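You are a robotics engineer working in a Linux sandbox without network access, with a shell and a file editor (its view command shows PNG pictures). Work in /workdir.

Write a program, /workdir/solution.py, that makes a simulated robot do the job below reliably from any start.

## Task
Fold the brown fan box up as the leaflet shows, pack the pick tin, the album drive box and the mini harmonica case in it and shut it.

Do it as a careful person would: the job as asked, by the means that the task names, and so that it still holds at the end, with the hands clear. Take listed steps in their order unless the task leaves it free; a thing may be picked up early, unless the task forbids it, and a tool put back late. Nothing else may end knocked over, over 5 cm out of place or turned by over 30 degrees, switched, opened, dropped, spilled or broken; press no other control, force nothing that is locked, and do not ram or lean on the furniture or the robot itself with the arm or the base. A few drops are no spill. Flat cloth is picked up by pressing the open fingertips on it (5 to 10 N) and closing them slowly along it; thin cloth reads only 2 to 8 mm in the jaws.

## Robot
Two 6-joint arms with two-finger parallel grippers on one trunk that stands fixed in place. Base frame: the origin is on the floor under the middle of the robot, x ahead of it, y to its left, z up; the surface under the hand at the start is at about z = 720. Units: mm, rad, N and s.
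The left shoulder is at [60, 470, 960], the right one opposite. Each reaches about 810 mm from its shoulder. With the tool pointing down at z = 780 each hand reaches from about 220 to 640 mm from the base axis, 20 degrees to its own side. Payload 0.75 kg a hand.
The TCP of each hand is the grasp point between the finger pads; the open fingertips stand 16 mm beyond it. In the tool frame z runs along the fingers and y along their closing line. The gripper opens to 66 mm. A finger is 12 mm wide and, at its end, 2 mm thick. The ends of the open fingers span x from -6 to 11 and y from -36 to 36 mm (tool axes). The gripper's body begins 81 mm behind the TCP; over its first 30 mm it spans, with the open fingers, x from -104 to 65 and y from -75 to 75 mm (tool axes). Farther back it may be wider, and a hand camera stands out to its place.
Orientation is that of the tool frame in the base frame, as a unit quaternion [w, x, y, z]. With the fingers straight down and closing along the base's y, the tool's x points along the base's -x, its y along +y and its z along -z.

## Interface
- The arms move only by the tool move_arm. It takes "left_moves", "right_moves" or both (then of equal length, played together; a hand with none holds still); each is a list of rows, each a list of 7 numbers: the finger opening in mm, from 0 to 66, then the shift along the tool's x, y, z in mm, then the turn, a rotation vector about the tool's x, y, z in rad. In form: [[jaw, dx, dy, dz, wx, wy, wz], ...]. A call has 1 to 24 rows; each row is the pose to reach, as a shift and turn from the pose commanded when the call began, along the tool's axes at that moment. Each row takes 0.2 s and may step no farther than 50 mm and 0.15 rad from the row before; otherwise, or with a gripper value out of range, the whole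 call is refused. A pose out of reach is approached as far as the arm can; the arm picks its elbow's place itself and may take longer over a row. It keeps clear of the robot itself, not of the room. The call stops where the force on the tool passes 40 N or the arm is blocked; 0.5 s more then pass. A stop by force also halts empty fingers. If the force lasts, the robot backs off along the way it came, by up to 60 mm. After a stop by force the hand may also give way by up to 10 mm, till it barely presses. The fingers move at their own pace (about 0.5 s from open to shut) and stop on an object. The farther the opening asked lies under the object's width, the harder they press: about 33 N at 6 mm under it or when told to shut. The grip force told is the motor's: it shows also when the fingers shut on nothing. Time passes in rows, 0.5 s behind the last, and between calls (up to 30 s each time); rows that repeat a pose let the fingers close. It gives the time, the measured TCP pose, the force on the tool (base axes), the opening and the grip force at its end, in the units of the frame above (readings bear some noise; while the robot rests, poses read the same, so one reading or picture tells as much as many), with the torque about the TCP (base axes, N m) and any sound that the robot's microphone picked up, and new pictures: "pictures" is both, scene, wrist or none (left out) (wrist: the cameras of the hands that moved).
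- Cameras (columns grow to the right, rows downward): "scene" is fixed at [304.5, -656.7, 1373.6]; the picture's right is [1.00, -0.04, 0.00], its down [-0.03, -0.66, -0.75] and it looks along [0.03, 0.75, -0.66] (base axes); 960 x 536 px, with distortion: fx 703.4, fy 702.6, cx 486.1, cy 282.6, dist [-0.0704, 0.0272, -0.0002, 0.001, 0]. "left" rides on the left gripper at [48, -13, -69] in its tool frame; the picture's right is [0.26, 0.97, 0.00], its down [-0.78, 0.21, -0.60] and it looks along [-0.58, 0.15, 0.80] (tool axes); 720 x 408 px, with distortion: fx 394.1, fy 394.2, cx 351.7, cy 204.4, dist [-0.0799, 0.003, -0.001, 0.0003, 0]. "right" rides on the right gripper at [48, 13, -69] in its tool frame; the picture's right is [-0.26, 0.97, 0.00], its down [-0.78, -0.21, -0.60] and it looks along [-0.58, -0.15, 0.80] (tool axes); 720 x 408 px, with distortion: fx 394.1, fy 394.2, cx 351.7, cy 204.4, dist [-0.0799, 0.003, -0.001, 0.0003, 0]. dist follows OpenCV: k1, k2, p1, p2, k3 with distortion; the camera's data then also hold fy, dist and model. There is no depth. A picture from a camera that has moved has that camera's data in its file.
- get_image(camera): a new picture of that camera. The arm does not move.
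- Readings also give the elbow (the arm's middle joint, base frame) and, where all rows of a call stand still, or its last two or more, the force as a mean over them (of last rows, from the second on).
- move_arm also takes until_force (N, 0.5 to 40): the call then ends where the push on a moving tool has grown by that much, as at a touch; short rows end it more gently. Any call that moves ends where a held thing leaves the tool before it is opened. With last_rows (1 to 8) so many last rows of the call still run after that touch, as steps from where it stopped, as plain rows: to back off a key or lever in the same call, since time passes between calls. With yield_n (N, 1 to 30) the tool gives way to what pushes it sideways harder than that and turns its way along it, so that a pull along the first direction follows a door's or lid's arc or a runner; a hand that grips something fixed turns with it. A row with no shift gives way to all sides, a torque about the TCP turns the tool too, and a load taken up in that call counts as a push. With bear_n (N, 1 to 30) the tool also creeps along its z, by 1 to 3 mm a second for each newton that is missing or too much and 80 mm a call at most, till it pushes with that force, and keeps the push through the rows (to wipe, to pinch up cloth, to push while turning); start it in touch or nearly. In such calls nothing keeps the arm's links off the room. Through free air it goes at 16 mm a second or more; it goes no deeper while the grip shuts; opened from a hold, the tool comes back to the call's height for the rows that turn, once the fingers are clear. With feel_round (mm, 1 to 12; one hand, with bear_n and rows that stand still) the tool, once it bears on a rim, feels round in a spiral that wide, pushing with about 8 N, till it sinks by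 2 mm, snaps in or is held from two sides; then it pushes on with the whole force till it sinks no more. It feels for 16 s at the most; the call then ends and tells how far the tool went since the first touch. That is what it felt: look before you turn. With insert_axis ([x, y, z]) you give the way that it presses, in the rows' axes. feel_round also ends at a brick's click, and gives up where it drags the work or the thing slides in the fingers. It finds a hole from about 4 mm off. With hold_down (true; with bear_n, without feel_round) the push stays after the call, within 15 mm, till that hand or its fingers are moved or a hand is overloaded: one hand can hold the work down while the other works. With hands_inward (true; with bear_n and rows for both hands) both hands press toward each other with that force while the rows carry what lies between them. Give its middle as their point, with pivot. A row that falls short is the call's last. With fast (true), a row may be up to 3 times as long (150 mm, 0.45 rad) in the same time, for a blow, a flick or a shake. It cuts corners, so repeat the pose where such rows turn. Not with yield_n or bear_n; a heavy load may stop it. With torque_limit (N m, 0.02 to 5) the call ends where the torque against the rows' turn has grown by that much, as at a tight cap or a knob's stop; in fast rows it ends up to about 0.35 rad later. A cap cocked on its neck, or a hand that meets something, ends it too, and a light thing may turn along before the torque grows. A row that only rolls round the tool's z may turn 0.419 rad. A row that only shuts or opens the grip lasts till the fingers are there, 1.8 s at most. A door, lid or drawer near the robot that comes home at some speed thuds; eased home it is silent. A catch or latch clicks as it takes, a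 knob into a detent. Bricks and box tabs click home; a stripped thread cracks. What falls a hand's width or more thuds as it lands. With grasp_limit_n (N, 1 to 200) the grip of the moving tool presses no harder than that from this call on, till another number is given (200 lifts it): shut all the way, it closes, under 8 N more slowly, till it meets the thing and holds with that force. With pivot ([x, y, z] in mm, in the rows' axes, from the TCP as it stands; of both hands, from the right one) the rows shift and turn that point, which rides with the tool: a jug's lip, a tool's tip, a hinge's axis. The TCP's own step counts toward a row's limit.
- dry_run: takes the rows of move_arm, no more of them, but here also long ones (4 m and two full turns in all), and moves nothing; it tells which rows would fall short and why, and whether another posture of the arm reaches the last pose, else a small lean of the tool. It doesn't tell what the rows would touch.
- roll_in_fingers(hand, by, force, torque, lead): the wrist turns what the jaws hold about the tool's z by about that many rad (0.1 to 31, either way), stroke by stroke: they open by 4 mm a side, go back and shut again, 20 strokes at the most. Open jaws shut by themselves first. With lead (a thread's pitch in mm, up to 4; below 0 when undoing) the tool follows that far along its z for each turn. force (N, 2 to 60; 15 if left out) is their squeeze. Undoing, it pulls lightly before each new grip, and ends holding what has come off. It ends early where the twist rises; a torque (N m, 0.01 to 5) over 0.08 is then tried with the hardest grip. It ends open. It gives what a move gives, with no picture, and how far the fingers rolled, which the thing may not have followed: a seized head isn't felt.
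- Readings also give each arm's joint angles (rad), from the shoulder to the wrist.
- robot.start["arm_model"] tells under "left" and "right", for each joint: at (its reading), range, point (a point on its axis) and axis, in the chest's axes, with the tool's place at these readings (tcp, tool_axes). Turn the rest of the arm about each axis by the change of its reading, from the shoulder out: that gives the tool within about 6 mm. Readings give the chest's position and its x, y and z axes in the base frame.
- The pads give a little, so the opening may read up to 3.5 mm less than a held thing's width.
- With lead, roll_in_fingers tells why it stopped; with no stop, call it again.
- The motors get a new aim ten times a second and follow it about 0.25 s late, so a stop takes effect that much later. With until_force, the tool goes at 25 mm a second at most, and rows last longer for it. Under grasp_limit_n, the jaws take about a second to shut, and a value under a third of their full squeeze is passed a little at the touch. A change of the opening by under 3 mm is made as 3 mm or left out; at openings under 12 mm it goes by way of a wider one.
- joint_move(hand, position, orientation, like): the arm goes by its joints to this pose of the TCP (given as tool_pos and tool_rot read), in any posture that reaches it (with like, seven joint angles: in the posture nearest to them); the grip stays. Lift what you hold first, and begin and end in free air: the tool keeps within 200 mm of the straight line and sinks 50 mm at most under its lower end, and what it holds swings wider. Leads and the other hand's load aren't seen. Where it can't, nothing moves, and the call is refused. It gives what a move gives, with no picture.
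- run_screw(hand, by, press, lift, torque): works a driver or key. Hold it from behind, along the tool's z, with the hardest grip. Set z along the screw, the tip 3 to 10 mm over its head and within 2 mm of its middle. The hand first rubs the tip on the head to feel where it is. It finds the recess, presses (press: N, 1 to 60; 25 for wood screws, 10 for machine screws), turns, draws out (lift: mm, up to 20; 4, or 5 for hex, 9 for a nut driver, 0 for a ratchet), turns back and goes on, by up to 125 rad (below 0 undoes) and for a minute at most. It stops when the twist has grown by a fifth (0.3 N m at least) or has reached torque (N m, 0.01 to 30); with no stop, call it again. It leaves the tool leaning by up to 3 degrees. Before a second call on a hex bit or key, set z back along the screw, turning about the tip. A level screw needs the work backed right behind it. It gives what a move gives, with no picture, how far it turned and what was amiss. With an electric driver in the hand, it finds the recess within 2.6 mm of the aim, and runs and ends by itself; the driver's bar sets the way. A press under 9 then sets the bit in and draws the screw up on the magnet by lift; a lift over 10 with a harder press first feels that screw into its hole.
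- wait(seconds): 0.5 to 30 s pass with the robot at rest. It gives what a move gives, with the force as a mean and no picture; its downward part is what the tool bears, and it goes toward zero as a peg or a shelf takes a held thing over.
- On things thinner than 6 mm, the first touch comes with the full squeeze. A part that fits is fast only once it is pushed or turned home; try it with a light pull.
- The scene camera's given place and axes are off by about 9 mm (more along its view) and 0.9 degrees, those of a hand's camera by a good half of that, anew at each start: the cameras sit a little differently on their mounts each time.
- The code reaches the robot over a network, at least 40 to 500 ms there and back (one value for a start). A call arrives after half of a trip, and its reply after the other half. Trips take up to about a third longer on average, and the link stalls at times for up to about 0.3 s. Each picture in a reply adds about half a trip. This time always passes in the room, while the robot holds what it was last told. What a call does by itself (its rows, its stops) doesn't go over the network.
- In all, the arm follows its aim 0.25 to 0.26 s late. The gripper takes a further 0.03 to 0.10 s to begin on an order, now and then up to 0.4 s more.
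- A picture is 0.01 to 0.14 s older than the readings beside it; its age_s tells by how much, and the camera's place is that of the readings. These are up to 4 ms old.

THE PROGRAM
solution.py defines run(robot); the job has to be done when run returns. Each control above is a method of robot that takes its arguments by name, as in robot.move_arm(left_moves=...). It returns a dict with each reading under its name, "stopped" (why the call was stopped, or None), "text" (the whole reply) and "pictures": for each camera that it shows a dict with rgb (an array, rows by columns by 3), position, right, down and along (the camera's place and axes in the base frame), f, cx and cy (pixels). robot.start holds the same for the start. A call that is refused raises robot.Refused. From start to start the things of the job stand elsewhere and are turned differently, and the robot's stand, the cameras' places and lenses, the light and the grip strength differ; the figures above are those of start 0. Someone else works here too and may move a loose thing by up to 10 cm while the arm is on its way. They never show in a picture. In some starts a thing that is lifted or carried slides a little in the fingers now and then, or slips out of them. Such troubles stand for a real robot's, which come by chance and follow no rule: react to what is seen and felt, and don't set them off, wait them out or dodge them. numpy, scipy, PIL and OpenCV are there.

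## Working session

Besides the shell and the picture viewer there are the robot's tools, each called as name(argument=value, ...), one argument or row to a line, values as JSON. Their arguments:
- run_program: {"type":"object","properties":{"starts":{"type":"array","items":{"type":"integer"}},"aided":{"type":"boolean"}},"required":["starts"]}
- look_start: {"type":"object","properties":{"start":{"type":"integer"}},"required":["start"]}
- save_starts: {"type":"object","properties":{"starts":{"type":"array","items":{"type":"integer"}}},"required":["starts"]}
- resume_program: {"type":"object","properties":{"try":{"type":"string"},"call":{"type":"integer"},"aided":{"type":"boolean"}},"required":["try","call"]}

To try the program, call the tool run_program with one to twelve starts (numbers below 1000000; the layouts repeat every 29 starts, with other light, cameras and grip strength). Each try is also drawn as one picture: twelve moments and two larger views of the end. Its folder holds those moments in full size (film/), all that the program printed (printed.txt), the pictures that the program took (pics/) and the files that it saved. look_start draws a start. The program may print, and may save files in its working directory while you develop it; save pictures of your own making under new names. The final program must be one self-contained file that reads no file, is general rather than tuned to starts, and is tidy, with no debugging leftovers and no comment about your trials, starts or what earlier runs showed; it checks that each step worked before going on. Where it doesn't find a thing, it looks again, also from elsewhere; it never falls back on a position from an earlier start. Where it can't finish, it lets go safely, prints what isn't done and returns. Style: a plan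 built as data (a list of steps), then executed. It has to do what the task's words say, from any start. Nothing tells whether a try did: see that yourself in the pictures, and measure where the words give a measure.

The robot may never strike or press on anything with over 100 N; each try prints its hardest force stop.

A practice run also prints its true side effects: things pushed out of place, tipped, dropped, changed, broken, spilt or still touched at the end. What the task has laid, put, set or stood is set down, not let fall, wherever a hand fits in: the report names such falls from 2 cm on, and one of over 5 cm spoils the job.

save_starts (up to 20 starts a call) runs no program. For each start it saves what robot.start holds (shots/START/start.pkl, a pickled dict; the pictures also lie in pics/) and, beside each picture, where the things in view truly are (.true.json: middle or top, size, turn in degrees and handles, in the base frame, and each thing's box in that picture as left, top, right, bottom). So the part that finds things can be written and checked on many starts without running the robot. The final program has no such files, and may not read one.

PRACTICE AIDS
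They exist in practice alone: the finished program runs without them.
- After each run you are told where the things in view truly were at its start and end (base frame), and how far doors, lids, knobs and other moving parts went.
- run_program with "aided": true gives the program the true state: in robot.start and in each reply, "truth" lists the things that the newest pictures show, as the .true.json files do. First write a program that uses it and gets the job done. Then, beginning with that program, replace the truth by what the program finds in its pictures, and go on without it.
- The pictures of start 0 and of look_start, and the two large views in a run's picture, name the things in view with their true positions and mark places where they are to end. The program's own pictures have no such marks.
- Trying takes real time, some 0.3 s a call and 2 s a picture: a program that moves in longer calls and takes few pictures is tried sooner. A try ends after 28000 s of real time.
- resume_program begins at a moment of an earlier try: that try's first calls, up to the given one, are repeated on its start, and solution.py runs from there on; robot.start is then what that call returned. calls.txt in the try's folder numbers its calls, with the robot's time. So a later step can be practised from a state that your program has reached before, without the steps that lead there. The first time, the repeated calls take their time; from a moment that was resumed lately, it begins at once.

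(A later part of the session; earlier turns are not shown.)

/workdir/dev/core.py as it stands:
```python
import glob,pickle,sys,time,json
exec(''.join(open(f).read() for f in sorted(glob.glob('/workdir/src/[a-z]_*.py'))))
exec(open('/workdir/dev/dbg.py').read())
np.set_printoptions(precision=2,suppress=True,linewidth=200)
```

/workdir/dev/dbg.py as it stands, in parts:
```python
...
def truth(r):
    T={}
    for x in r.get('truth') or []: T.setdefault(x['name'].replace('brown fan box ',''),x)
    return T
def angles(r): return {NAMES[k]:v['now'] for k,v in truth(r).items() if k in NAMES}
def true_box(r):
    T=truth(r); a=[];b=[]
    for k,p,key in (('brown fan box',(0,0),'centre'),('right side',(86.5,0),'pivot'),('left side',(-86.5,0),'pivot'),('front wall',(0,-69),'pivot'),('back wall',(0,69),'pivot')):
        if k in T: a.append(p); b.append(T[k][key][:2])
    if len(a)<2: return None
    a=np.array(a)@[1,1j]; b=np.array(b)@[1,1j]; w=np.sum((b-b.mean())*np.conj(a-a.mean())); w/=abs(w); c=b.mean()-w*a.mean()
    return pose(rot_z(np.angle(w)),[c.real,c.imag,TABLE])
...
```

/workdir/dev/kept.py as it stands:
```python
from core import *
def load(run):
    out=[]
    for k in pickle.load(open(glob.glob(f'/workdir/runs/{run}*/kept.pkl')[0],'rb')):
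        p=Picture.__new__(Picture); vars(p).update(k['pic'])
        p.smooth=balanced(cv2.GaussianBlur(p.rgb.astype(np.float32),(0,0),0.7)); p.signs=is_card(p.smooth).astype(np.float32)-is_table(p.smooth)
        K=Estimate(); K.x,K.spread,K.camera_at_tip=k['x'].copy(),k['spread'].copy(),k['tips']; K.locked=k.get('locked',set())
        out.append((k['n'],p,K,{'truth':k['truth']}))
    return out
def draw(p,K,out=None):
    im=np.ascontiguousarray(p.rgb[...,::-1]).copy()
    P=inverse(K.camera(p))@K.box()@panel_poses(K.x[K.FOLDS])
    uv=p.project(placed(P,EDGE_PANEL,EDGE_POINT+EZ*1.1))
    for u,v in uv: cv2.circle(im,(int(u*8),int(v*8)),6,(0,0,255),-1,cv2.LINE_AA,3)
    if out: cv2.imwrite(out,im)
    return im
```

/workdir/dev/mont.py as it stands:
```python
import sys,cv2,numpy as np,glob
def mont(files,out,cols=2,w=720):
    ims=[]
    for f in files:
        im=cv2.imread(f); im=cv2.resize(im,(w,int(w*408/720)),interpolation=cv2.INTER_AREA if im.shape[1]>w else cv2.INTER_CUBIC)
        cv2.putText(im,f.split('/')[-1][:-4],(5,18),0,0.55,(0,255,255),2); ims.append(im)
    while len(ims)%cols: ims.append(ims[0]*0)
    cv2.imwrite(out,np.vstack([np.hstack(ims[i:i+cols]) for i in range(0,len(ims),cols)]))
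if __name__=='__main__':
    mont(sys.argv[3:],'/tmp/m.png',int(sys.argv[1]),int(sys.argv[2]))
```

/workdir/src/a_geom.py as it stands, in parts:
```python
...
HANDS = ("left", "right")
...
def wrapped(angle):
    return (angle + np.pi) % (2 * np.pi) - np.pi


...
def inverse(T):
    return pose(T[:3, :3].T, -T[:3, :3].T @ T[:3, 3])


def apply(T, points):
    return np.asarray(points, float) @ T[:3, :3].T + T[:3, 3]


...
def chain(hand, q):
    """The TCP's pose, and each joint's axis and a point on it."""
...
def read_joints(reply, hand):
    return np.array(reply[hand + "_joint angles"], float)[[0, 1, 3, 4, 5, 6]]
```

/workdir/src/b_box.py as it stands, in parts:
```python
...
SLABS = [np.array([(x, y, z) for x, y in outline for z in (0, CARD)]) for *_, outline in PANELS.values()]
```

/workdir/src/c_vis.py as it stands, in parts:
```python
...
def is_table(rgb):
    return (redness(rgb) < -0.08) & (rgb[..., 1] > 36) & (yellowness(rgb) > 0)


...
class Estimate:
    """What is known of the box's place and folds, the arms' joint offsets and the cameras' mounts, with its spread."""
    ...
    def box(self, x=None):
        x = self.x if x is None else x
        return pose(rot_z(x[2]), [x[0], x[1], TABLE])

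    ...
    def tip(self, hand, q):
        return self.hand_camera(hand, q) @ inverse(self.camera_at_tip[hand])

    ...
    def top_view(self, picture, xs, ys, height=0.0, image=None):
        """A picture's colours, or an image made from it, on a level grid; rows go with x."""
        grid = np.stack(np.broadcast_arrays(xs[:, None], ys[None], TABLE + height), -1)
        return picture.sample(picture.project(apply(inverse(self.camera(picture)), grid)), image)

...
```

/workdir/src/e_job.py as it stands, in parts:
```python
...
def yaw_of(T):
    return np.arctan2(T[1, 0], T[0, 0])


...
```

```bash
cd /workdir/dev; python - <<'E'
from core import *
for run,ns in (('068_start13',(61,62,85,86,110)),('068_start25',(63,64))):
  for l in pickle.load(open(glob.glob(f'/workdir/runs/{run}*/log.pkl')[0],'rb')):
    if l['n'] in ns:
        r=l['r']; K=Estimate(); K.x,K.camera_at_tip=l['known']
        print(run,l['n'],l['name'])
        for h in HANDS:
            q=read_joints(r,h); T=K.tip(h,q); W=chain(h,q)[2]
            print('  ',h,T[:3,3].round(),'z',T[:3,2].round(2),'x',T[:3,0].round(2),'wrist',W[3].round(),'elbow',W[2].round(),'q',q.round(2), r[h+'_ft_force'])
E
ls ../runs/068_start13 ../runs/068_start13/film
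```

```text
068_start13 61 move_arm
   left [472. 338. 722.] z [ 0.13 -0.17 -0.98] x [-0.02 -0.98  0.17] wrist [431. 373. 933.] elbow [ 266.  416. 1180.] q [0.26 0.57 1.96 0.27 0.4  1.48] [-0.8, 0.9, 7.4]
   right [310. 100. 724.] z [ 0.12  0.43 -0.89] x [-0.06  0.9   0.43] wrist [279.   8. 913.] elbow [ 176. -216. 1085.] q [1.14 0.96 1.23 0.08 0.52 2.62] [1.9, 2.6, 6.7]
068_start13 62 move_arm
   left [410. 376. 721.] z [ 0.13 -0.18 -0.98] x [-0.03 -0.98  0.18] wrist [370. 413. 933.] elbow [ 242.  436. 1203.] q [0.18 0.45 2.24 0.47 0.27 1.19] [-1.7, 1.1, 4.5]
   right [410.  89. 721.] z [ 0.11  0.43 -0.9 ] x [-0.05  0.9   0.43] wrist [381.  -2. 911.] elbow [ 227. -226. 1038.] q [0.97 1.12 0.89 0.18 0.72 2.4 ] [7.1, 7.6, 0.3]
068_start13 85 move_arm
   left [420. 375. 721.] z [ 0.12 -0.17 -0.98] x [-0.03 -0.98  0.17] wrist [381. 411. 933.] elbow [ 246.  436. 1200.] q [0.18 0.47 2.2  0.43 0.3  1.24] [-6.0, 1.1, 13.9]
   right [345.  99. 726.] z [ 0.11  0.56 -0.82] x [-0.08  0.83  0.55] wrist [315. -21. 899.] elbow [ 198. -227. 1083.] q [1.05 0.96 1.27 0.45 0.39 2.19] [1.2, 2.8, 7.0]
068_start13 86 move_arm
   left [413. 379. 721.] z [ 0.13 -0.18 -0.98] x [-0.02 -0.98  0.17] wrist [374. 415. 933.] elbow [ 244.  438. 1203.] q [0.17 0.46 2.23 0.46 0.28 1.2 ] [-3.8, 1.0, 5.8]
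   right [389.  91. 723.] z [ 0.11  0.55 -0.83] x [-0.07  0.83  0.55] wrist [359. -27. 897.] elbow [ 221. -232. 1066.] q [0.98 1.02 1.15 0.44 0.48 2.16] [0.9, 1.9, -0.4]
068_start13 110 move_arm
   left [405. 381. 722.] z [ 0.12 -0.18 -0.98] x [-0.02 -0.98  0.18] wrist [366. 418. 934.] elbow [ 240.  440. 1206.] q [0.17 0.44 2.26 0.49 0.27 1.16] [-4.1, 0.8, 5.0]
   right [399.  96. 723.] z [ 0.1   0.55 -0.83] x [-0.07  0.83  0.55] wrist [370. -22. 898.] elbow [ 225. -231. 1056.] q [0.96 1.05 1.08 0.43 0.52 2.17] [2.9, 1.7, -0.2]
068_start25 63 move_arm
   left [444. 277. 722.] z [ 0.13 -0.17 -0.98] x [-0.02 -0.99  0.17] wrist [415. 314. 933.] elbow [ 257.  383. 1178.] q [0.42 0.58 1.94 0.19 0.43 1.7 ] [0.1, 1.2, 9.4]
   right [336. -68. 723.] z [ 0.13  0.16 -0.98] x [-0.02  0.99  0.16] wrist [ 302. -108.  932.] elbow [ 191. -274. 1155.] q [ 0.98  0.68  1.73 -0.04  0.44  2.52] [-0.6, -1.3, 10.7]
068_start25 64 move_arm
   left [317. 264. 723.] z [ 0.13 -0.17 -0.98] x [-0.01 -0.99  0.17] wrist [287. 301. 934.] elbow [ 198.  367. 1213.] q [0.64 0.4  2.36 0.26 0.17 1.84] [-3.2, 2.8, 1.6]
   right [478. -61. 720.] z [ 0.13  0.17 -0.98] x [-0.01  0.99  0.17] wrist [ 444. -102.  929.] elbow [ 260. -278. 1089.] q [0.76 0.94 1.19 0.05 0.72 2.25] [7.9, 7.9, 0.2]
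../runs/068_start13:
calls.txt
film
film.png
full.txt
kept.pkl
log.pkl
pics
printed.txt
solution.py
states.pkl

../runs/068_start13/film:
00_0s.png
01_15s.png
02_37s.png
03_57s.png
04_75s.png
05_93s.png
06_107s.png
07_123s.png
08_148s.png
09_175s.png
10_206s.png
11_238s.png
```

View /workdir/runs/068_start13/film.png

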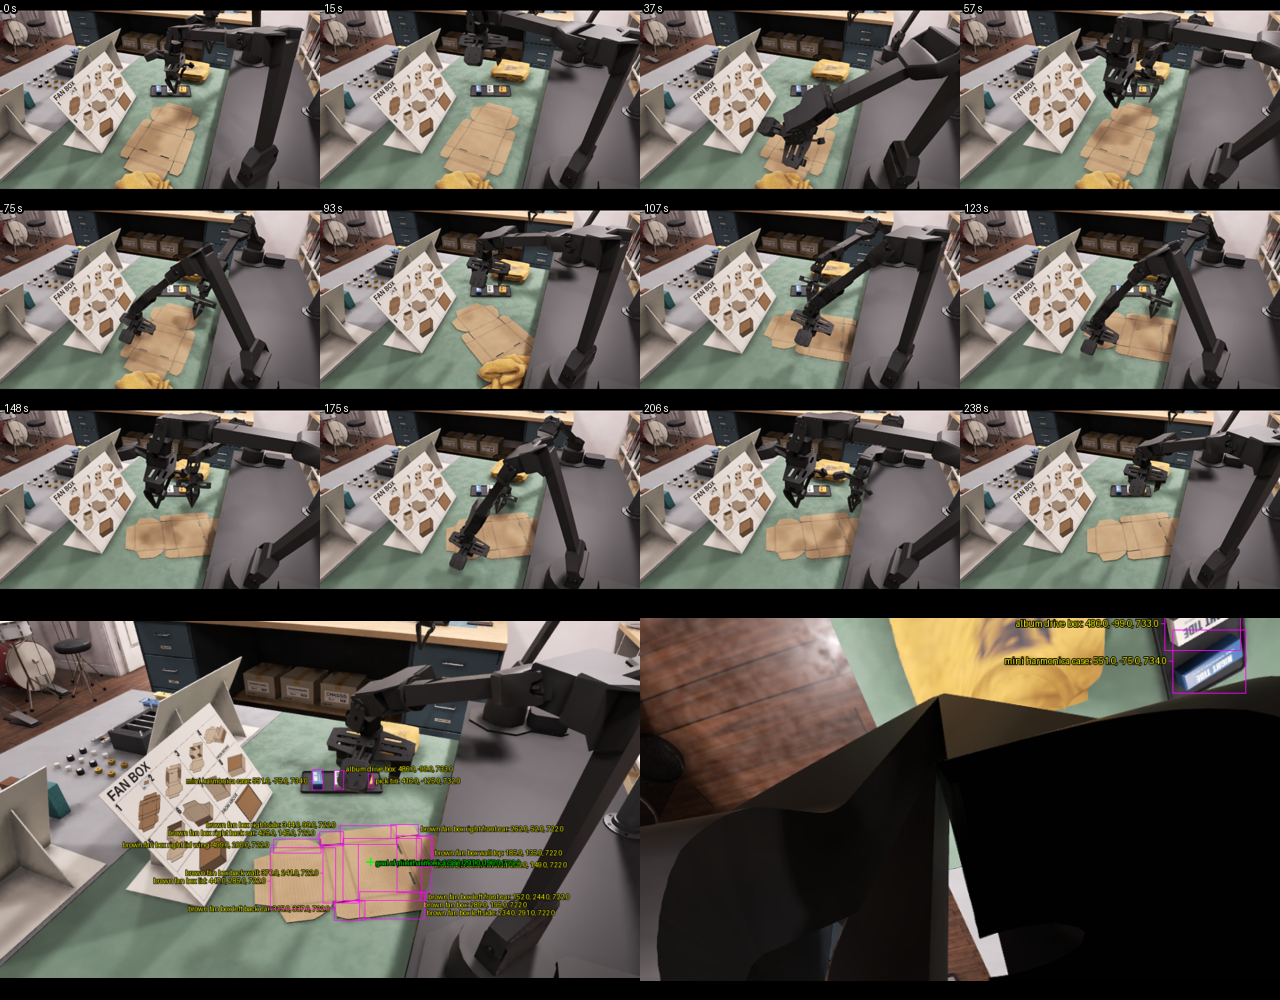

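```bash
cd /workdir; cat runs/068_start13/printed.txt | cut -c1-200 | tail -8; rm -f /tmp/m.png; python dev/mont.py 2 720 runs/068_start13/film/0{4,5,6,7}_*.png; cd dev; python - <<'E'
from core import *
for run,ns in (('068_start13',range(27,112)),('068_start25',range(27,70))):
  last=None
  for l in pickle.load(open(glob.glob(f'/workdir/runs/{run}*/log.pkl')[0],'rb')):
    if l['n'] in ns:
        r=l['r']; B=true_box(r); T=truth(r)
        if B is None: continue
        s=f"{B[:2,3].round()} {np.degrees(yaw_of(B)):.0f} "+str([(k,v['centre']) for k,v in T.items() if 'shirt' in k or 'leaf' in k])
        if s!=last: print(run,l['n'],s)
        last=s
E
```

```text
62 l [-148  137    1] e[ 2  3 -2] F[-1 -2  4] w0 r [135  96   1] e[  0 -24  -3] F[-6  8  0] w0 |  box[14 -2] 19 stopped in row 16 (right hand): the force on the tool pass
!! FAILED place the arm was stopped: stopped in row 16 (right hand): the force on the tool passed its limit at 40 N (the readings are from after the stop); the commanded 
86 l [-109  187    1] e[ 7 13 -2] F[-3 -3  6] w0 r [136  35   3] e[-21 -51  -3] F[-1  2  0] w0 |  stopped in row 8 (right hand): the force on the tool passed its limit at
!! FAILED place the arm was stopped: stopped in row 8 (right hand): the force on the tool passed its limit at 40 N (the readings are from after the stop); the commanded p
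110 l [-109  184    2] e[ 3 10 -1] F[-3 -3  5] w0 r [139  43   3] e[-22 -43  -2] F[0 3 0] w0 |  stopped in row 9 (right hand): the force on the tool passed its limit at 4
!! FAILED place the arm was stopped: stopped in row 9 (right hand): the force on the tool passed its limit at 40 N (the readings are from after the stop); the commanded p
!! gave up
top=-0 inner=-0
068_start13 27 [396. 299.] 179 []
068_start13 29 [396. 299.] 179 [('folded tour t-shirt', [431.0, -341.0, 772.0]), ('tour t-shirt', [370.0, 562.0, 757.0])]
068_start13 30 [396. 299.] 179 []
068_start13 32 [396. 299.] 179 [('tour t-shirt', [370.0, 562.0, 757.0])]
068_start13 33 [396. 299.] 179 []
068_start13 37 [396. 299.] 179 [('folded tour t-shirt', [431.0, -341.0, 772.0]), ('tour t-shirt', [370.0, 562.0, 757.0])]
068_start13 38 [396. 299.] 179 [('box leaflet', [720.0, 244.0, 853.0])]
068_start13 39 [396. 299.] 179 []
068_start13 40 [397. 299.] 179 []
068_start13 41 [320. 253.] -124 [('tour t-shirt', [223.0, 430.0, 738.0])]
068_start13 42 [320. 254.] -125 [('tour t-shirt', [223.0, 430.0, 738.0])]
068_start13 47 [320. 254.] -125 [('folded tour t-shirt', [431.0, -341.0, 772.0])]
068_start13 49 [320. 254.] -125 []
068_start13 51 [321. 254.] -125 []
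068_start13 52 [295. 209.] -82 []
068_start13 57 [295. 209.] -82 [('folded tour t-shirt', [431.0, -341.0, 772.0])]
068_start13 59 [295. 209.] -82 [('box leaflet', [720.0, 244.0, 853.0])]
068_start13 60 [295. 209.] -82 []
068_start13 62 [295. 195.] -63 []
068_start13 67 [295. 195.] -63 [('folded tour t-shirt', [431.0, -341.0, 772.0])]
068_start13 69 [295. 195.] -63 []
068_start13 71 [295. 195.] -63 [('folded tour t-shirt', [431.0, -341.0, 772.0])]
068_start13 72 [295. 195.] -63 []
068_start13 82 [295. 195.] -63 [('folded tour t-shirt', [431.0, -341.0, 772.0])]
068_start13 84 [295. 195.] -63 []
068_start13 86 [293. 196.] -62 []
068_start13 91 [293. 196.] -62 [('folded tour t-shirt', [431.0, -341.0, 772.0])]
068_start13 93 [293. 196.] -62 []
068_start13 95 [293. 196.] -62 [('folded tour t-shirt', [431.0, -341.0, 772.0])]
068_start13 96 [293. 196.] -62 []
068_start13 106 [293. 196.] -62 [('folded tour t-shirt', [431.0, -341.0, 772.0])]
068_start13 108 [293. 196.] -62 []
068_start13 110 [289. 195.] -60 []
068_start25 27 [402. 183.] -166 []
068_start25 29 [402. 183.] -167 [('folded tour t-shirt', [431.0, -441.0, 772.0]), ('tour t-shirt', [370.0, 463.0, 757.0])]
068_start25 30 [402. 183.] -166 []
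068_start25 32 [402. 183.] -166 [('tour t-shirt', [370.0, 463.0, 757.0])]
068_start25 34 [402. 183.] -166 []
068_start25 39 [402. 183.] -167 [('folded tour t-shirt', [431.0, -441.0, 772.0]), ('tour t-shirt', [370.0, 463.0, 757.0])]
068_start25 40 [402. 183.] -166 []
068_start25 41 [402. 183.] -167 []
068_start25 43 [340. 140.] -109 []
068_start25 47 [340. 140.] -109 [('tour t-shirt', [370.0, 462.0, 757.0])]
068_start25 49 [340. 140.] -109 [('folded tour t-shirt', [431.0, -441.0, 772.0])]
068_start25 51 [340. 140.] -109 []
068_start25 53 [340. 140.] -110 []
068_start25 54 [353.  84.] -53 []
068_start25 57 [353.  84.] -53 [('tour t-shirt', [370.0, 462.0, 757.0])]
068_start25 59 [353.  84.] -53 [('folded tour t-shirt', [431.0, -441.0, 772.0])]
068_start25 61 [353.  84.] -53 [('tour t-shirt', [370.0, 462.0, 757.0]), ('folded tour t-shirt', [431.0, -441.0, 772.0])]
068_start25 62 [353.  84.] -53 [('tour t-shirt', [370.0, 462.0, 757.0])]
068_start25 63 [353.  84.] -54 [('tour t-shirt', [370.0, 462.0, 757.0])]
068_start25 64 [366.  52.] -17 []
068_start25 67 [366.  52.] -16 [('tour t-shirt', [369.0, 463.0, 756.0])]
068_start25 69 [366.  52.] -16 [('tour t-shirt', [369.0, 463.0, 756.0]), ('folded tour t-shirt', [431.0, -441.0, 772.0])]
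```

View /tmp/m.png

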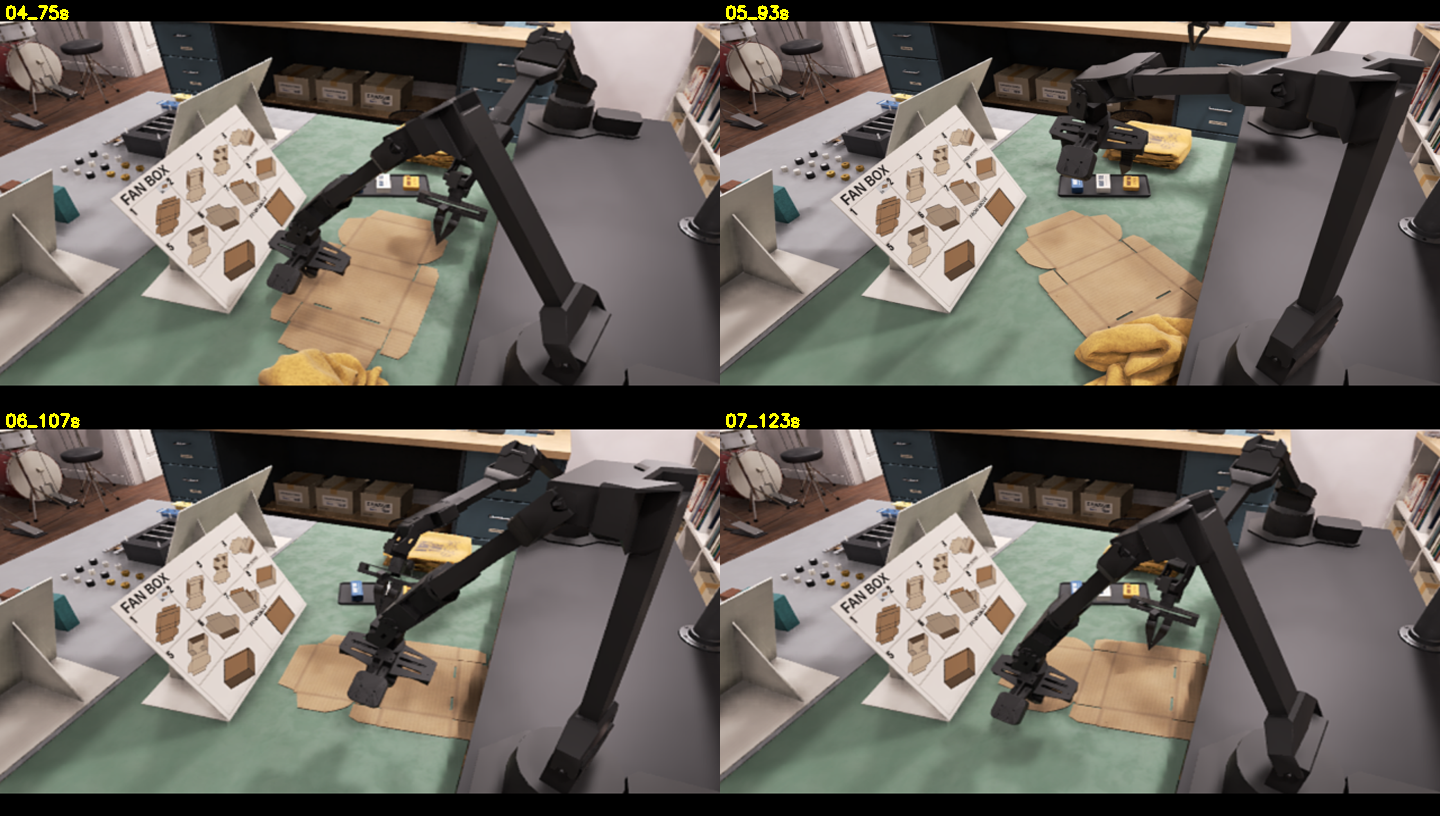

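```bash
cd /workdir/dev; grep room ../runs/068*/full.txt; cat > tv.py <<'E'
from kept import *
ims=[]
for run in sys.argv[1:]:
    L=load(run); L=[l for l in L if l[0]<=28]
    K=L[-1][2]; xs,ys=np.arange(100,720,1.5),np.arange(-400,700,1.5)
    acc=np.zeros((len(xs),len(ys),3)); 
    tv=[K.top_view(p,xs,ys) for n,p,_,r in L[:5]]
    free=np.any([is_table(t) for t in tv],0)
    im=np.nan_to_num(tv[0])
    for t in tv[1:]: im=np.where((np.isfinite(t).all(-1)&(t.max(-1)>60))[...,None],t,im)
    im=im.clip(0,255).astype(np.uint8)[...,::-1].copy()
    im[free]=im[free]//2+np.array([0,90,0],np.uint8)
    px=lambda P:np.round((P[:,1::-1]-(ys[0],xs[0]))/1.5).astype(np.int32)
    for slab in SLABS: cv2.polylines(im,[px(apply(K.box(),slab))[::2]],True,(0,0,255),1)
    log=pickle.load(open(glob.glob(f'/workdir/runs/{run}*/log.pkl')[0],'rb'))
    for l in log:
        if l['r'].get('stopped') and l['n']<100 and true_box(l['r']) is not None:
            for slab in SLABS: cv2.polylines(im,[px(apply(true_box(l['r']),slab))[::2]],True,(255,255,0),1)
            break
    for y in range(-400,700,100): cv2.putText(im,str(y),(int((y-ys[0])/1.5),12),0,0.4,(255,255,255),1)
    for x in range(200,700,100): cv2.putText(im,str(x),(0,int((x-xs[0])/1.5)),0,0.4,(255,255,255),1)
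    ims.append(im)
ims+=ims[:1]*(len(ims)%2)
cv2.imwrite('/tmp/m.png',np.vstack([np.hstack(ims[i:i+2]) for i in range(0,len(ims),2)]))
E
rm -f /tmp/m.png; python tv.py 068_start13 068_start25 068_start28 068_start5; python - <<'E'
import json,glob
for s in range(29):
    T={}
    for f in glob.glob(f'/workdir/shots/{s}/**/*.true.json',recursive=True):
        d=json.load(open(f)); d=d if isinstance(d,list) else d.get('things',d.get('truth'))
        for x in d: T.setdefault(x['name'],x)
    g=lambda n:(T[n]['centre'][:2],T[n].get('yaw')) if n in T else None
    print(s,'box',g('brown fan box'),'tray',g('merchandise tray'),'shirt',g('tour t-shirt'),'leaf',g('box leaflet'))
print(T.get('tour t-shirt'),T.get('merchandise tray'),T.get('box leaflet'))
E
```

```text
../runs/068_start13/full.txt:room -48.0 471.0 603.0
../runs/068_start2/full.txt:room -60.0 465.0 570.0
../runs/068_start25/full.txt:room -147.0 360.0 633.0
../runs/068_start28/full.txt:room -69.0 462.0 633.0
../runs/068_start5/full.txt:room -129.0 411.0 624.0
../runs/068_start7/full.txt:room -252.0 312.0 618.0
0 box ([345.0, 195.0], 152.0) tray ([384.0, -200.0], -90.0) shirt None leaf None
1 box ([326.0, 45.0], -152.0) tray ([379.0, -352.0], -88.0) shirt None leaf None
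2 box ([401.0, 246.0], 165.0) tray ([413.0, -127.0], -100.0) shirt None leaf None
3 box ([376.0, 259.0], -165.0) tray ([398.0, -153.0], -90.0) shirt None leaf None
4 box ([403.0, 120.0], -162.0) tray ([398.0, -253.0], -90.0) shirt None leaf None
5 box ([312.0, 173.0], -149.0) tray None shirt None leaf None
6 box ([391.0, 157.0], 150.0) tray ([398.0, -203.0], -90.0) shirt None leaf None
7 box ([327.0, 97.0], 156.0) tray ([314.0, -303.0], -92.0) shirt None leaf None
8 box ([392.0, 88.0], -150.0) tray ([361.0, -247.0], -91.0) shirt None leaf None
9 box ([274.0, 242.0], -141.0) tray ([443.0, -131.0], -94.0) shirt None leaf None
10 box ([469.0, 55.0], -17.0) tray ([400.0, -303.0], -87.0) shirt None leaf None
11 box ([324.0, 214.0], 179.0) tray ([348.0, -153.0], -90.0) shirt None leaf None
12 box ([422.0, 25.0], -159.0) tray ([393.0, -350.0], -89.0) shirt None leaf None
13 box ([396.0, 299.0], 179.0) tray None shirt None leaf None
14 box ([344.0, 209.0], -178.0) tray ([398.0, -153.0], -90.0) shirt None leaf None
15 box ([394.0, 245.0], -38.0) tray ([366.0, -189.0], -97.0) shirt None leaf None
16 box ([373.0, 98.0], 33.0) tray ([392.0, -307.0], -87.0) shirt None leaf None
17 box ([441.0, 89.0], 8.0) tray ([366.0, -223.0], 89.0) shirt None leaf None
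18 box ([325.0, 246.0], -171.0) tray ([396.0, -152.0], -89.0) shirt None leaf None
19 box ([353.0, 208.0], 175.0) tray ([398.0, -153.0], -90.0) shirt None leaf None
20 box ([317.0, 244.0], -169.0) tray ([377.0, -156.0], -89.0) shirt None leaf None
21 box ([442.0, 77.0], -22.0) tray ([397.0, -299.0], -89.0) shirt None leaf None
22 box ([386.0, 259.0], -157.0) tray ([397.0, -153.0], -84.0) shirt ([370.0, 562.0], None) leaf None
23 box ([447.0, 211.0], 173.0) tray ([400.0, -154.0], -90.0) shirt None leaf None
24 box ([433.0, 235.0], 136.0) tray ([348.0, -204.0], -90.0) shirt None leaf None
25 box ([402.0, 183.0], -167.0) tray None shirt None leaf None
26 box ([368.0, 176.0], -153.0) tray ([446.0, -225.0], 83.0) shirt None leaf None
27 box ([392.0, 176.0], 19.0) tray ([348.0, -150.0], -94.0) shirt None leaf None
28 box ([463.0, 245.0], -14.0) tray ([448.0, -132.0], 104.0) shirt None leaf None
None {'name': 'merchandise tray', 'centre': [448.0, -132.0, 725.0], 'size': [110.0, 240.0, 10.0], 'yaw': 104.0, 'tilt': 0, 'foot_top_z': [720.0, 730.0], 'box': [483, 213, 614, 254]} NoneTraceback (most recent call last):
  File "/workdir/dev/tv.py", line 14, in <module>
    for slab in SLABS: cv2.polylines(im,[px(apply(K.box(),slab))[::2]],True,(0,0,255),1)
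                       ~~~~~~~~~~~~~^^^^^^^^^^^^^^^^^^^^^^^^^^^^^^^^^^^^^^^^^^^^^^^^^^^^
cv2.error: OpenCV(4.12.0) /io/opencv/modules/imgproc/src/drawing.cpp:2458: error: (-215:Assertion failed) p.checkVector(2, CV_32S) >= 0 in function 'polylines'
```

View /tmp/m.png

```text
The path /tmp/m.png does not exist. Please provide a valid path.
```

```bash
cd /workdir/dev; sed -i 's/px=lambda P:np.round((P\[:,1::-1\]-(ys\[0\],xs\[0\]))\/1.5).astype(np.int32)/px=lambda P:np.ascontiguousarray(np.round((P[::2,1::-1]-(ys[0],xs[0]))\/1.5).astype(np.int32))/; s/slab))\[::2\]\]/slab))]/g' tv.py; python tv.py 068_start13 068_start25 068_start28 068_start5
```

```text
(no output)
```

View /tmp/m.png

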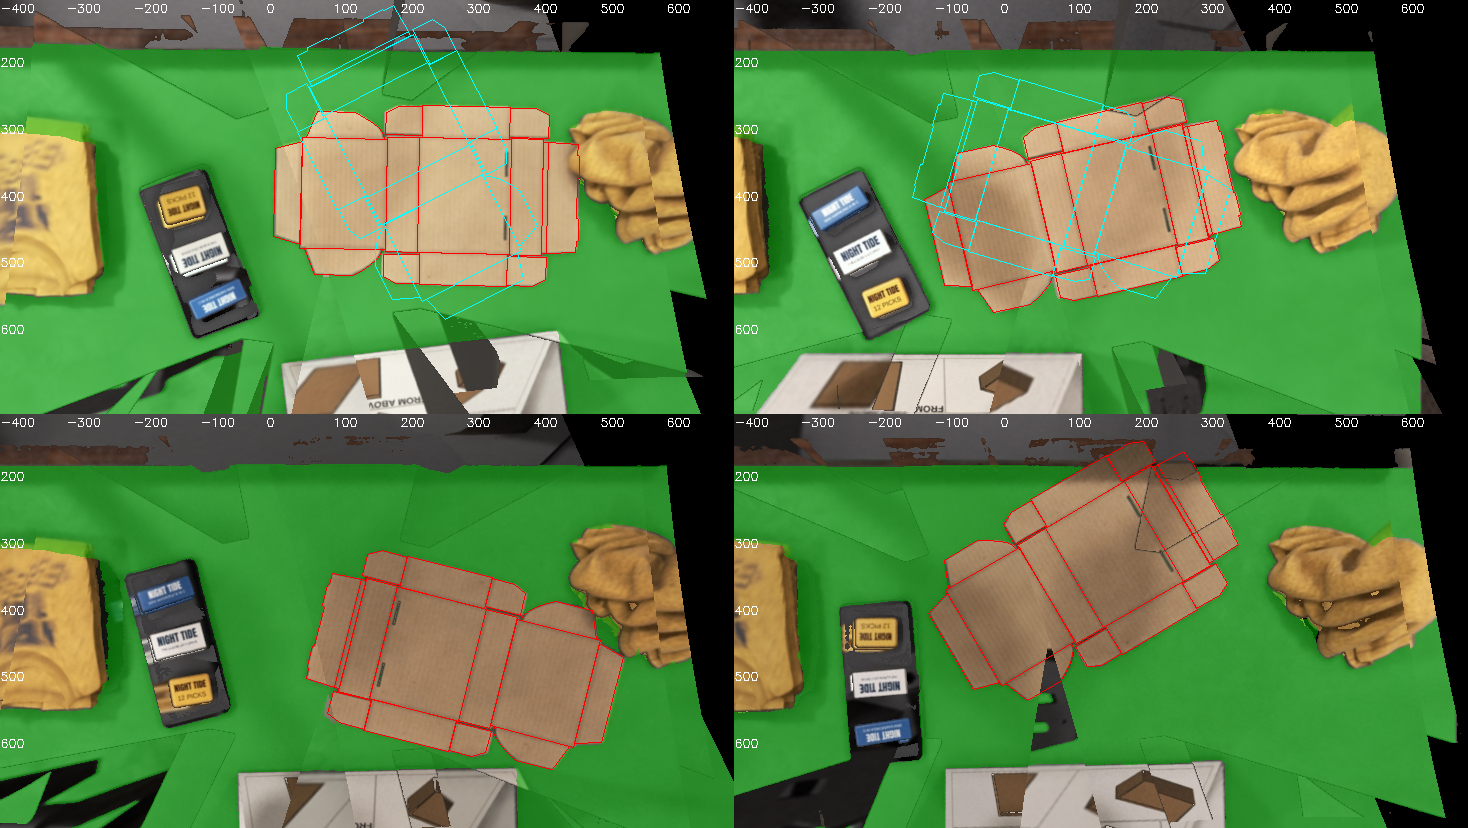

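```bash
cd /workdir/dev; cat > sl.py <<'E'
from core import *
for f in sorted(sum([glob.glob(f'/workdir/runs/{a}*/log.pkl') for a in sys.argv[1:]],[])):
  prev=None
  for l in pickle.load(open(f,'rb')):
    r=l['r']; B=true_box(r)
    if len(l['hs'])==2 and B is not None and all(l['arms'][h]['jaw']==0 for h in HANDS) and abs(angles(r).get('side-',0))<5:
        K=Estimate(); K.x,K.camera_at_tip=l['known']
        cur={h:(apply(inverse(B),K.tip(h,read_joints(r,h))[:3,3]),K.tip(h,read_joints(r,h)),r[h+'_ft_force']) for h in HANDS}
        if prev and prev[0]==l['n']-1 and all(prev[1][h][0][2]<12 and cur[h][0][2]<12 for h in HANDS):
            s=f"{f.split('/')[-2]} {l['n']} turn{np.degrees(wrapped(yaw_of(B)-prev[2])):4.0f}"
            for h in HANDS:
                a,b=prev[1][h],cur[h]
                s+=f" | {h[0]} {a[0][:2].round().astype(int)} lean{np.degrees(np.arcsin(abs(a[1][1,2]))):.0f} from{a[1][:2,3].round().astype(int)} by{(b[1]-a[1])[:2,3].round().astype(int)} slip{(B[:3,:3]@(b[0]-a[0]))[:2].round().astype(int)} z{a[0][2]:.0f}"
            print(s,'STOP' if r.get('stopped') else '')
        prev=(l['n'],cur,yaw_of(B))
E
python sl.py 06 05 | cut -c1-220 | tail -50
```

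```text
061_start1 78 turn  26 | l [-100  198] lean10 from[365 140] by[-72 -37] slip[-2 -5] z2 | r [  43 -147] lean10 from[ 333 -232] by[104  -5] slip[9 5] z3 
061_start2 43 turn -22 | l [  54 -141] lean10 from[386 396] by[ 63 -17] slip[ 9 -7] z2 | r [-87 201] lean10 from[433  28] by[-93  -3] slip[-6 -2] z2 
061_start2 53 turn -48 | l [120 -86] lean10 from[353 381] by[133 -78] slip[ 16 -26] z2 | r [-104  101] lean25 from[420  98] by[-128  -10] slip[-14  -2] z3 
061_start2 63 turn -58 | l [115 105] lean9 from[281 306] by[177 -27] slip[ 22 -27] z1 | r [-110   15] lean18 from[391  90] by[-97   8] slip[-17   0] z3 
061_start2 64 turn  -0 | l [116  70] lean10 from[458 279] by[ 1 -2] slip[ 1 -2] z1 | r [-124   25] lean18 from[294  98] by[3 2] slip[3 1] z3 
061_start2 74 turn -33 | l [ 90 203] lean10 from[357 369] by[135 -32] slip[ 11 -13] z1 | r [ -58 -140] lean10 from[447   6] by[-96 -13] slip[-11  -3] z1 
061_start2 84 turn  -4 | l [ 87 194] lean10 from[479 340] by[14 -4] slip[1 0] z2 | r [ -59 -148] lean10 from[360 -12] by[-9  6] slip[1 1] z2 
061_start7 55 turn -60 | l [114 -93] lean10 from[349 190] by[184 -81] slip[ 21 -23] z1 | r [-108   92] lean10 from[477 -70] by[-142  -30] slip[-15   7] z2 
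061_start7 65 turn -61 | l [113  95] lean10 from[326 112] by[152 -23] slip[16 -7] z2 | r [-110  -91] lean10 from[533 -92] by[-171  -82] slip[-23  10] z2 
061_start7 75 turn -30 | l [100 196] lean10 from[395 173] by[ 99 -25] slip[11 -5] z2 | r [ -45 -145] lean10 from[ 468 -190] by[-117   -3] slip[-15   5] z3 
061_start7 85 turn  -3 | l [ 99 201] lean10 from[483 159] by[ 11 -11] slip[ 4 -6] z2 | r [ -45 -147] lean10 from[ 367 -199] by[-16   4] slip[-3  3] z4 
066_start10 57 turn  11 | l [-105  198] lean9 from[323 179] by[-30 -27] slip[-3 -8] z1 | r [ -49 -149] lean9 from[ 301 -171] by[ 47 -16] slip[5 1] z1 
066_start2 43 turn -22 | l [  53 -143] lean10 from[386 397] by[ 60 -16] slip[ 9 -6] z2 | r [-87 201] lean10 from[434  29] by[-97  -3] slip[-6 -2] z2 
066_start2 53 turn -48 | l [120 -86] lean10 from[351 381] by[131 -77] slip[ 15 -24] z1 | r [-102  100] lean26 from[416  99] by[-125  -12] slip[-11  -3] z4 
066_start2 63 turn -59 | l [113 107] lean9 from[276 303] by[179 -25] slip[ 22 -28] z1 | r [-112   13] lean18 from[389  87] by[-98  11] slip[-16   1] z3 
066_start2 64 turn  -0 | l [114  72] lean10 from[455 278] by[ 1 -1] slip[ 1 -1] z2 | r [-125   23] lean18 from[291  98] by[2 1] slip[2 1] z3 
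066_start2 74 turn -32 | l [ 89 203] lean10 from[358 369] by[134 -31] slip[ 11 -12] z2 | r [ -57 -140] lean9 from[442   5] by[-91 -11] slip[-9 -2] z2 
066_start2 84 turn  -3 | l [ 89 193] lean10 from[482 339] by[10 -4] slip[ 1 -1] z2 | r [ -58 -147] lean10 from[359 -11] by[-9  5] slip[0 1] z2 
066_start7 55 turn -61 | l [114 -93] lean10 from[347 186] by[187 -78] slip[ 21 -22] z2 | r [-108   94] lean10 from[477 -74] by[-140  -30] slip[-14   7] z3 
066_start7 65 turn -61 | l [110  94] lean10 from[329 107] by[149 -20] slip[17 -7] z2 | r [-112  -91] lean10 from[535 -95] by[-174  -83] slip[-23   8] z2 
066_start7 75 turn -30 | l [100 196] lean10 from[394 171] by[100 -27] slip[ 8 -7] z2 | r [ -47 -146] lean10 from[ 470 -193] by[-118   -2] slip[-14   6] z3 
066_start7 85 turn  -3 | l [ 99 199] lean10 from[484 154] by[ 10 -10] slip[ 3 -4] z2 | r [ -45 -146] lean10 from[ 368 -201] by[-17   4] slip[-3  2] z4 
068_start13 41 turn  57 | l [-106    0] lean10 from[504 297] by[-163   34] slip[-39 -10] z2 | r [103 196] lean25 from[291 104] by[161 -43] slip[27  4] z5 
068_start13 42 turn  -0 | l [-76 -26] lean10 from[341 331] by[3 0] slip[ 3 -1] z0 | r [ 84 217] lean26 from[451  61] by[-2  4] slip[-1  4] z5 
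068_start13 52 turn  43 | l [-111   88] lean10 from[456 294] by[-106   30] slip[-16  -6] z2 | r [112  93] lean33 from[332 109] by[97  7] slip[26  5] z5 
068_start13 62 turn  19 | l [-103  193] lean10 from[472 338] by[-62  38] slip[-10   1] z2 | r [110  -1] lean26 from[310 100] by[100 -10] slip[66 -7] z4 STOP
068_start13 86 turn   1 | l [-104  193] lean10 from[420 375] by[-7  4] slip[0 0] z1 | r [108   0] lean34 from[345  99] by[45 -8] slip[ 45 -10] z6 STOP
068_start13 110 turn   2 | l [-104  194] lean10 from[415 379] by[-10   2] slip[-1  0] z1 | r [108   1] lean34 from[345 101] by[54 -5] slip[55 -6] z6 STOP
068_start2 43 turn -22 | l [  55 -142] lean10 from[383 397] by[ 63 -16] slip[ 9 -6] z1 | r [-85 200] lean10 from[432  30] by[-97  -4] slip[-8 -2] z2 
068_start2 53 turn -47 | l [120 -86] lean10 from[352 380] by[131 -77] slip[ 15 -24] z1 | r [-101  100] lean26 from[416  98] by[-126  -11] slip[-14  -3] z4 
068_start2 63 turn -58 | l [116 107] lean9 from[277 304] by[178 -26] slip[ 23 -28] z1 | r [-109   15] lean18 from[389  89] by[-98   9] slip[-19   1] z4 
068_start2 64 turn   0 | l [116  71] lean10 from[455 278] by[ 2 -2] slip[ 2 -2] z2 | r [-124   27] lean18 from[291  98] by[3 4] slip[3 4] z3 
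068_start2 74 turn -32 | l [ 89 203] lean10 from[354 367] by[139 -30] slip[ 15 -12] z2 | r [ -57 -138] lean10 from[444   7] by[-93 -13] slip[-11  -3] z2 
068_start2 84 turn  -3 | l [ 89 195] lean10 from[480 341] by[14 -5] slip[ 3 -1] z2 | r [ -59 -147] lean10 from[360 -12] by[-10   7] slip[-1  2] z3 
068_start25 43 turn  58 | l [-102    4] lean10 from[502 202] by[-159   23] slip[-34 -10] z3 | r [107 200] lean18 from[343 -36] by[171  25] slip[21 16] z4 
068_start25 44 turn   0 | l [-82 -25] lean10 from[343 225] by[ 3 -1] slip[ 3 -2] z1 | r [ 85 214] lean18 from[514 -11] by[-1  6] slip[-2  5] z3 
068_start25 54 turn  56 | l [-104   85] lean10 from[455 210] by[-123   -3] slip[-26 -12] z1 | r [119  -5] lean10 from[295  30] by[147 -32] slip[23 12] z3 
068_start25 64 turn  37 | l [-101  188] lean10 from[444 277] by[-127  -13] slip[-6  3] z2 | r [ 112 -103] lean9 from[336 -68] by[142   7] slip[34 18] z3 STOP
068_start25 94 turn  13 | l [-109  192] lean9 from[316 266] by[-21 -20] slip[ 1 -3] z1 | r [  41 -154] lean10 from[ 361 -107] by[76 14] slip[12 10] z2 
068_start25 104 turn   3 | l [-107  193] lean9 from[296 252] by[ 0 -6] slip[ 4 -4] z1 | r [ -51 -152] lean9 from[333 -96] by[16  4] slip[4 4] z2 
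068_start28 53 turn  10 | l [-104  197] lean10 from[344 358] by[-47 -32] slip[-8 -7] z2 | r [ -46 -145] lean10 from[319  12] by[ 29 -25] slip[ 5 -1] z2 
068_start28 63 turn   2 | l [-104  197] lean10 from[305 332] by[-9 -8] slip[-1 -2] z2 | r [ -46 -148] lean10 from[342 -15] by[ 7 -1] slip[2 3] z2 
068_start5 51 turn  59 | l [-106    1] lean10 from[458 232] by[-155  -11] slip[-21 -17] z2 | r [115  95] lean10 from[315  39] by[119 -13] slip[19 10] z4 
068_start5 61 turn  61 | l [-97 190] lean10 from[512 226] by[-159   65] slip[-21 -10] z2 | r [114  -3] lean18 from[316  18] by[162  18] slip[17  8] z4 
068_start5 71 turn  27 | l [-100  191] lean10 from[371 304] by[-74 -40] slip[-5 -9] z1 | r [  46 -152] lean9 from[327 -67] by[112 -10] slip[11  3] z4 
068_start5 81 turn   3 | l [-105  195] lean9 from[297 276] by[ -3 -10] slip[ 3 -3] z0 | r [ -48 -151] lean10 from[335 -73] by[14 -2] slip[0 2] z4 
068_start7 55 turn -60 | l [114 -93] lean9 from[349 187] by[185 -82] slip[ 22 -26] z2 | r [-110   93] lean10 from[478 -74] by[-143  -28] slip[-15   9] z3 
068_start7 65 turn -61 | l [112  93] lean9 from[327 110] by[150 -24] slip[16 -8] z2 | r [-111  -92] lean10 from[534 -93] by[-173  -84] slip[-23   8] z2 
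068_start7 75 turn -31 | l [101 199] lean10 from[392 174] by[102 -30] slip[ 9 -9] z2 | r [ -45 -145] lean10 from[ 470 -191] by[-119   -5] slip[-16   4] z3 
068_start7 85 turn  -3 | l [103 199] lean10 from[487 153] by[ 6 -9] slip[ 0 -4] z3 | r [ -44 -147] lean10 from[ 367 -203] by[-15   5] slip[-2  3] z4 
```

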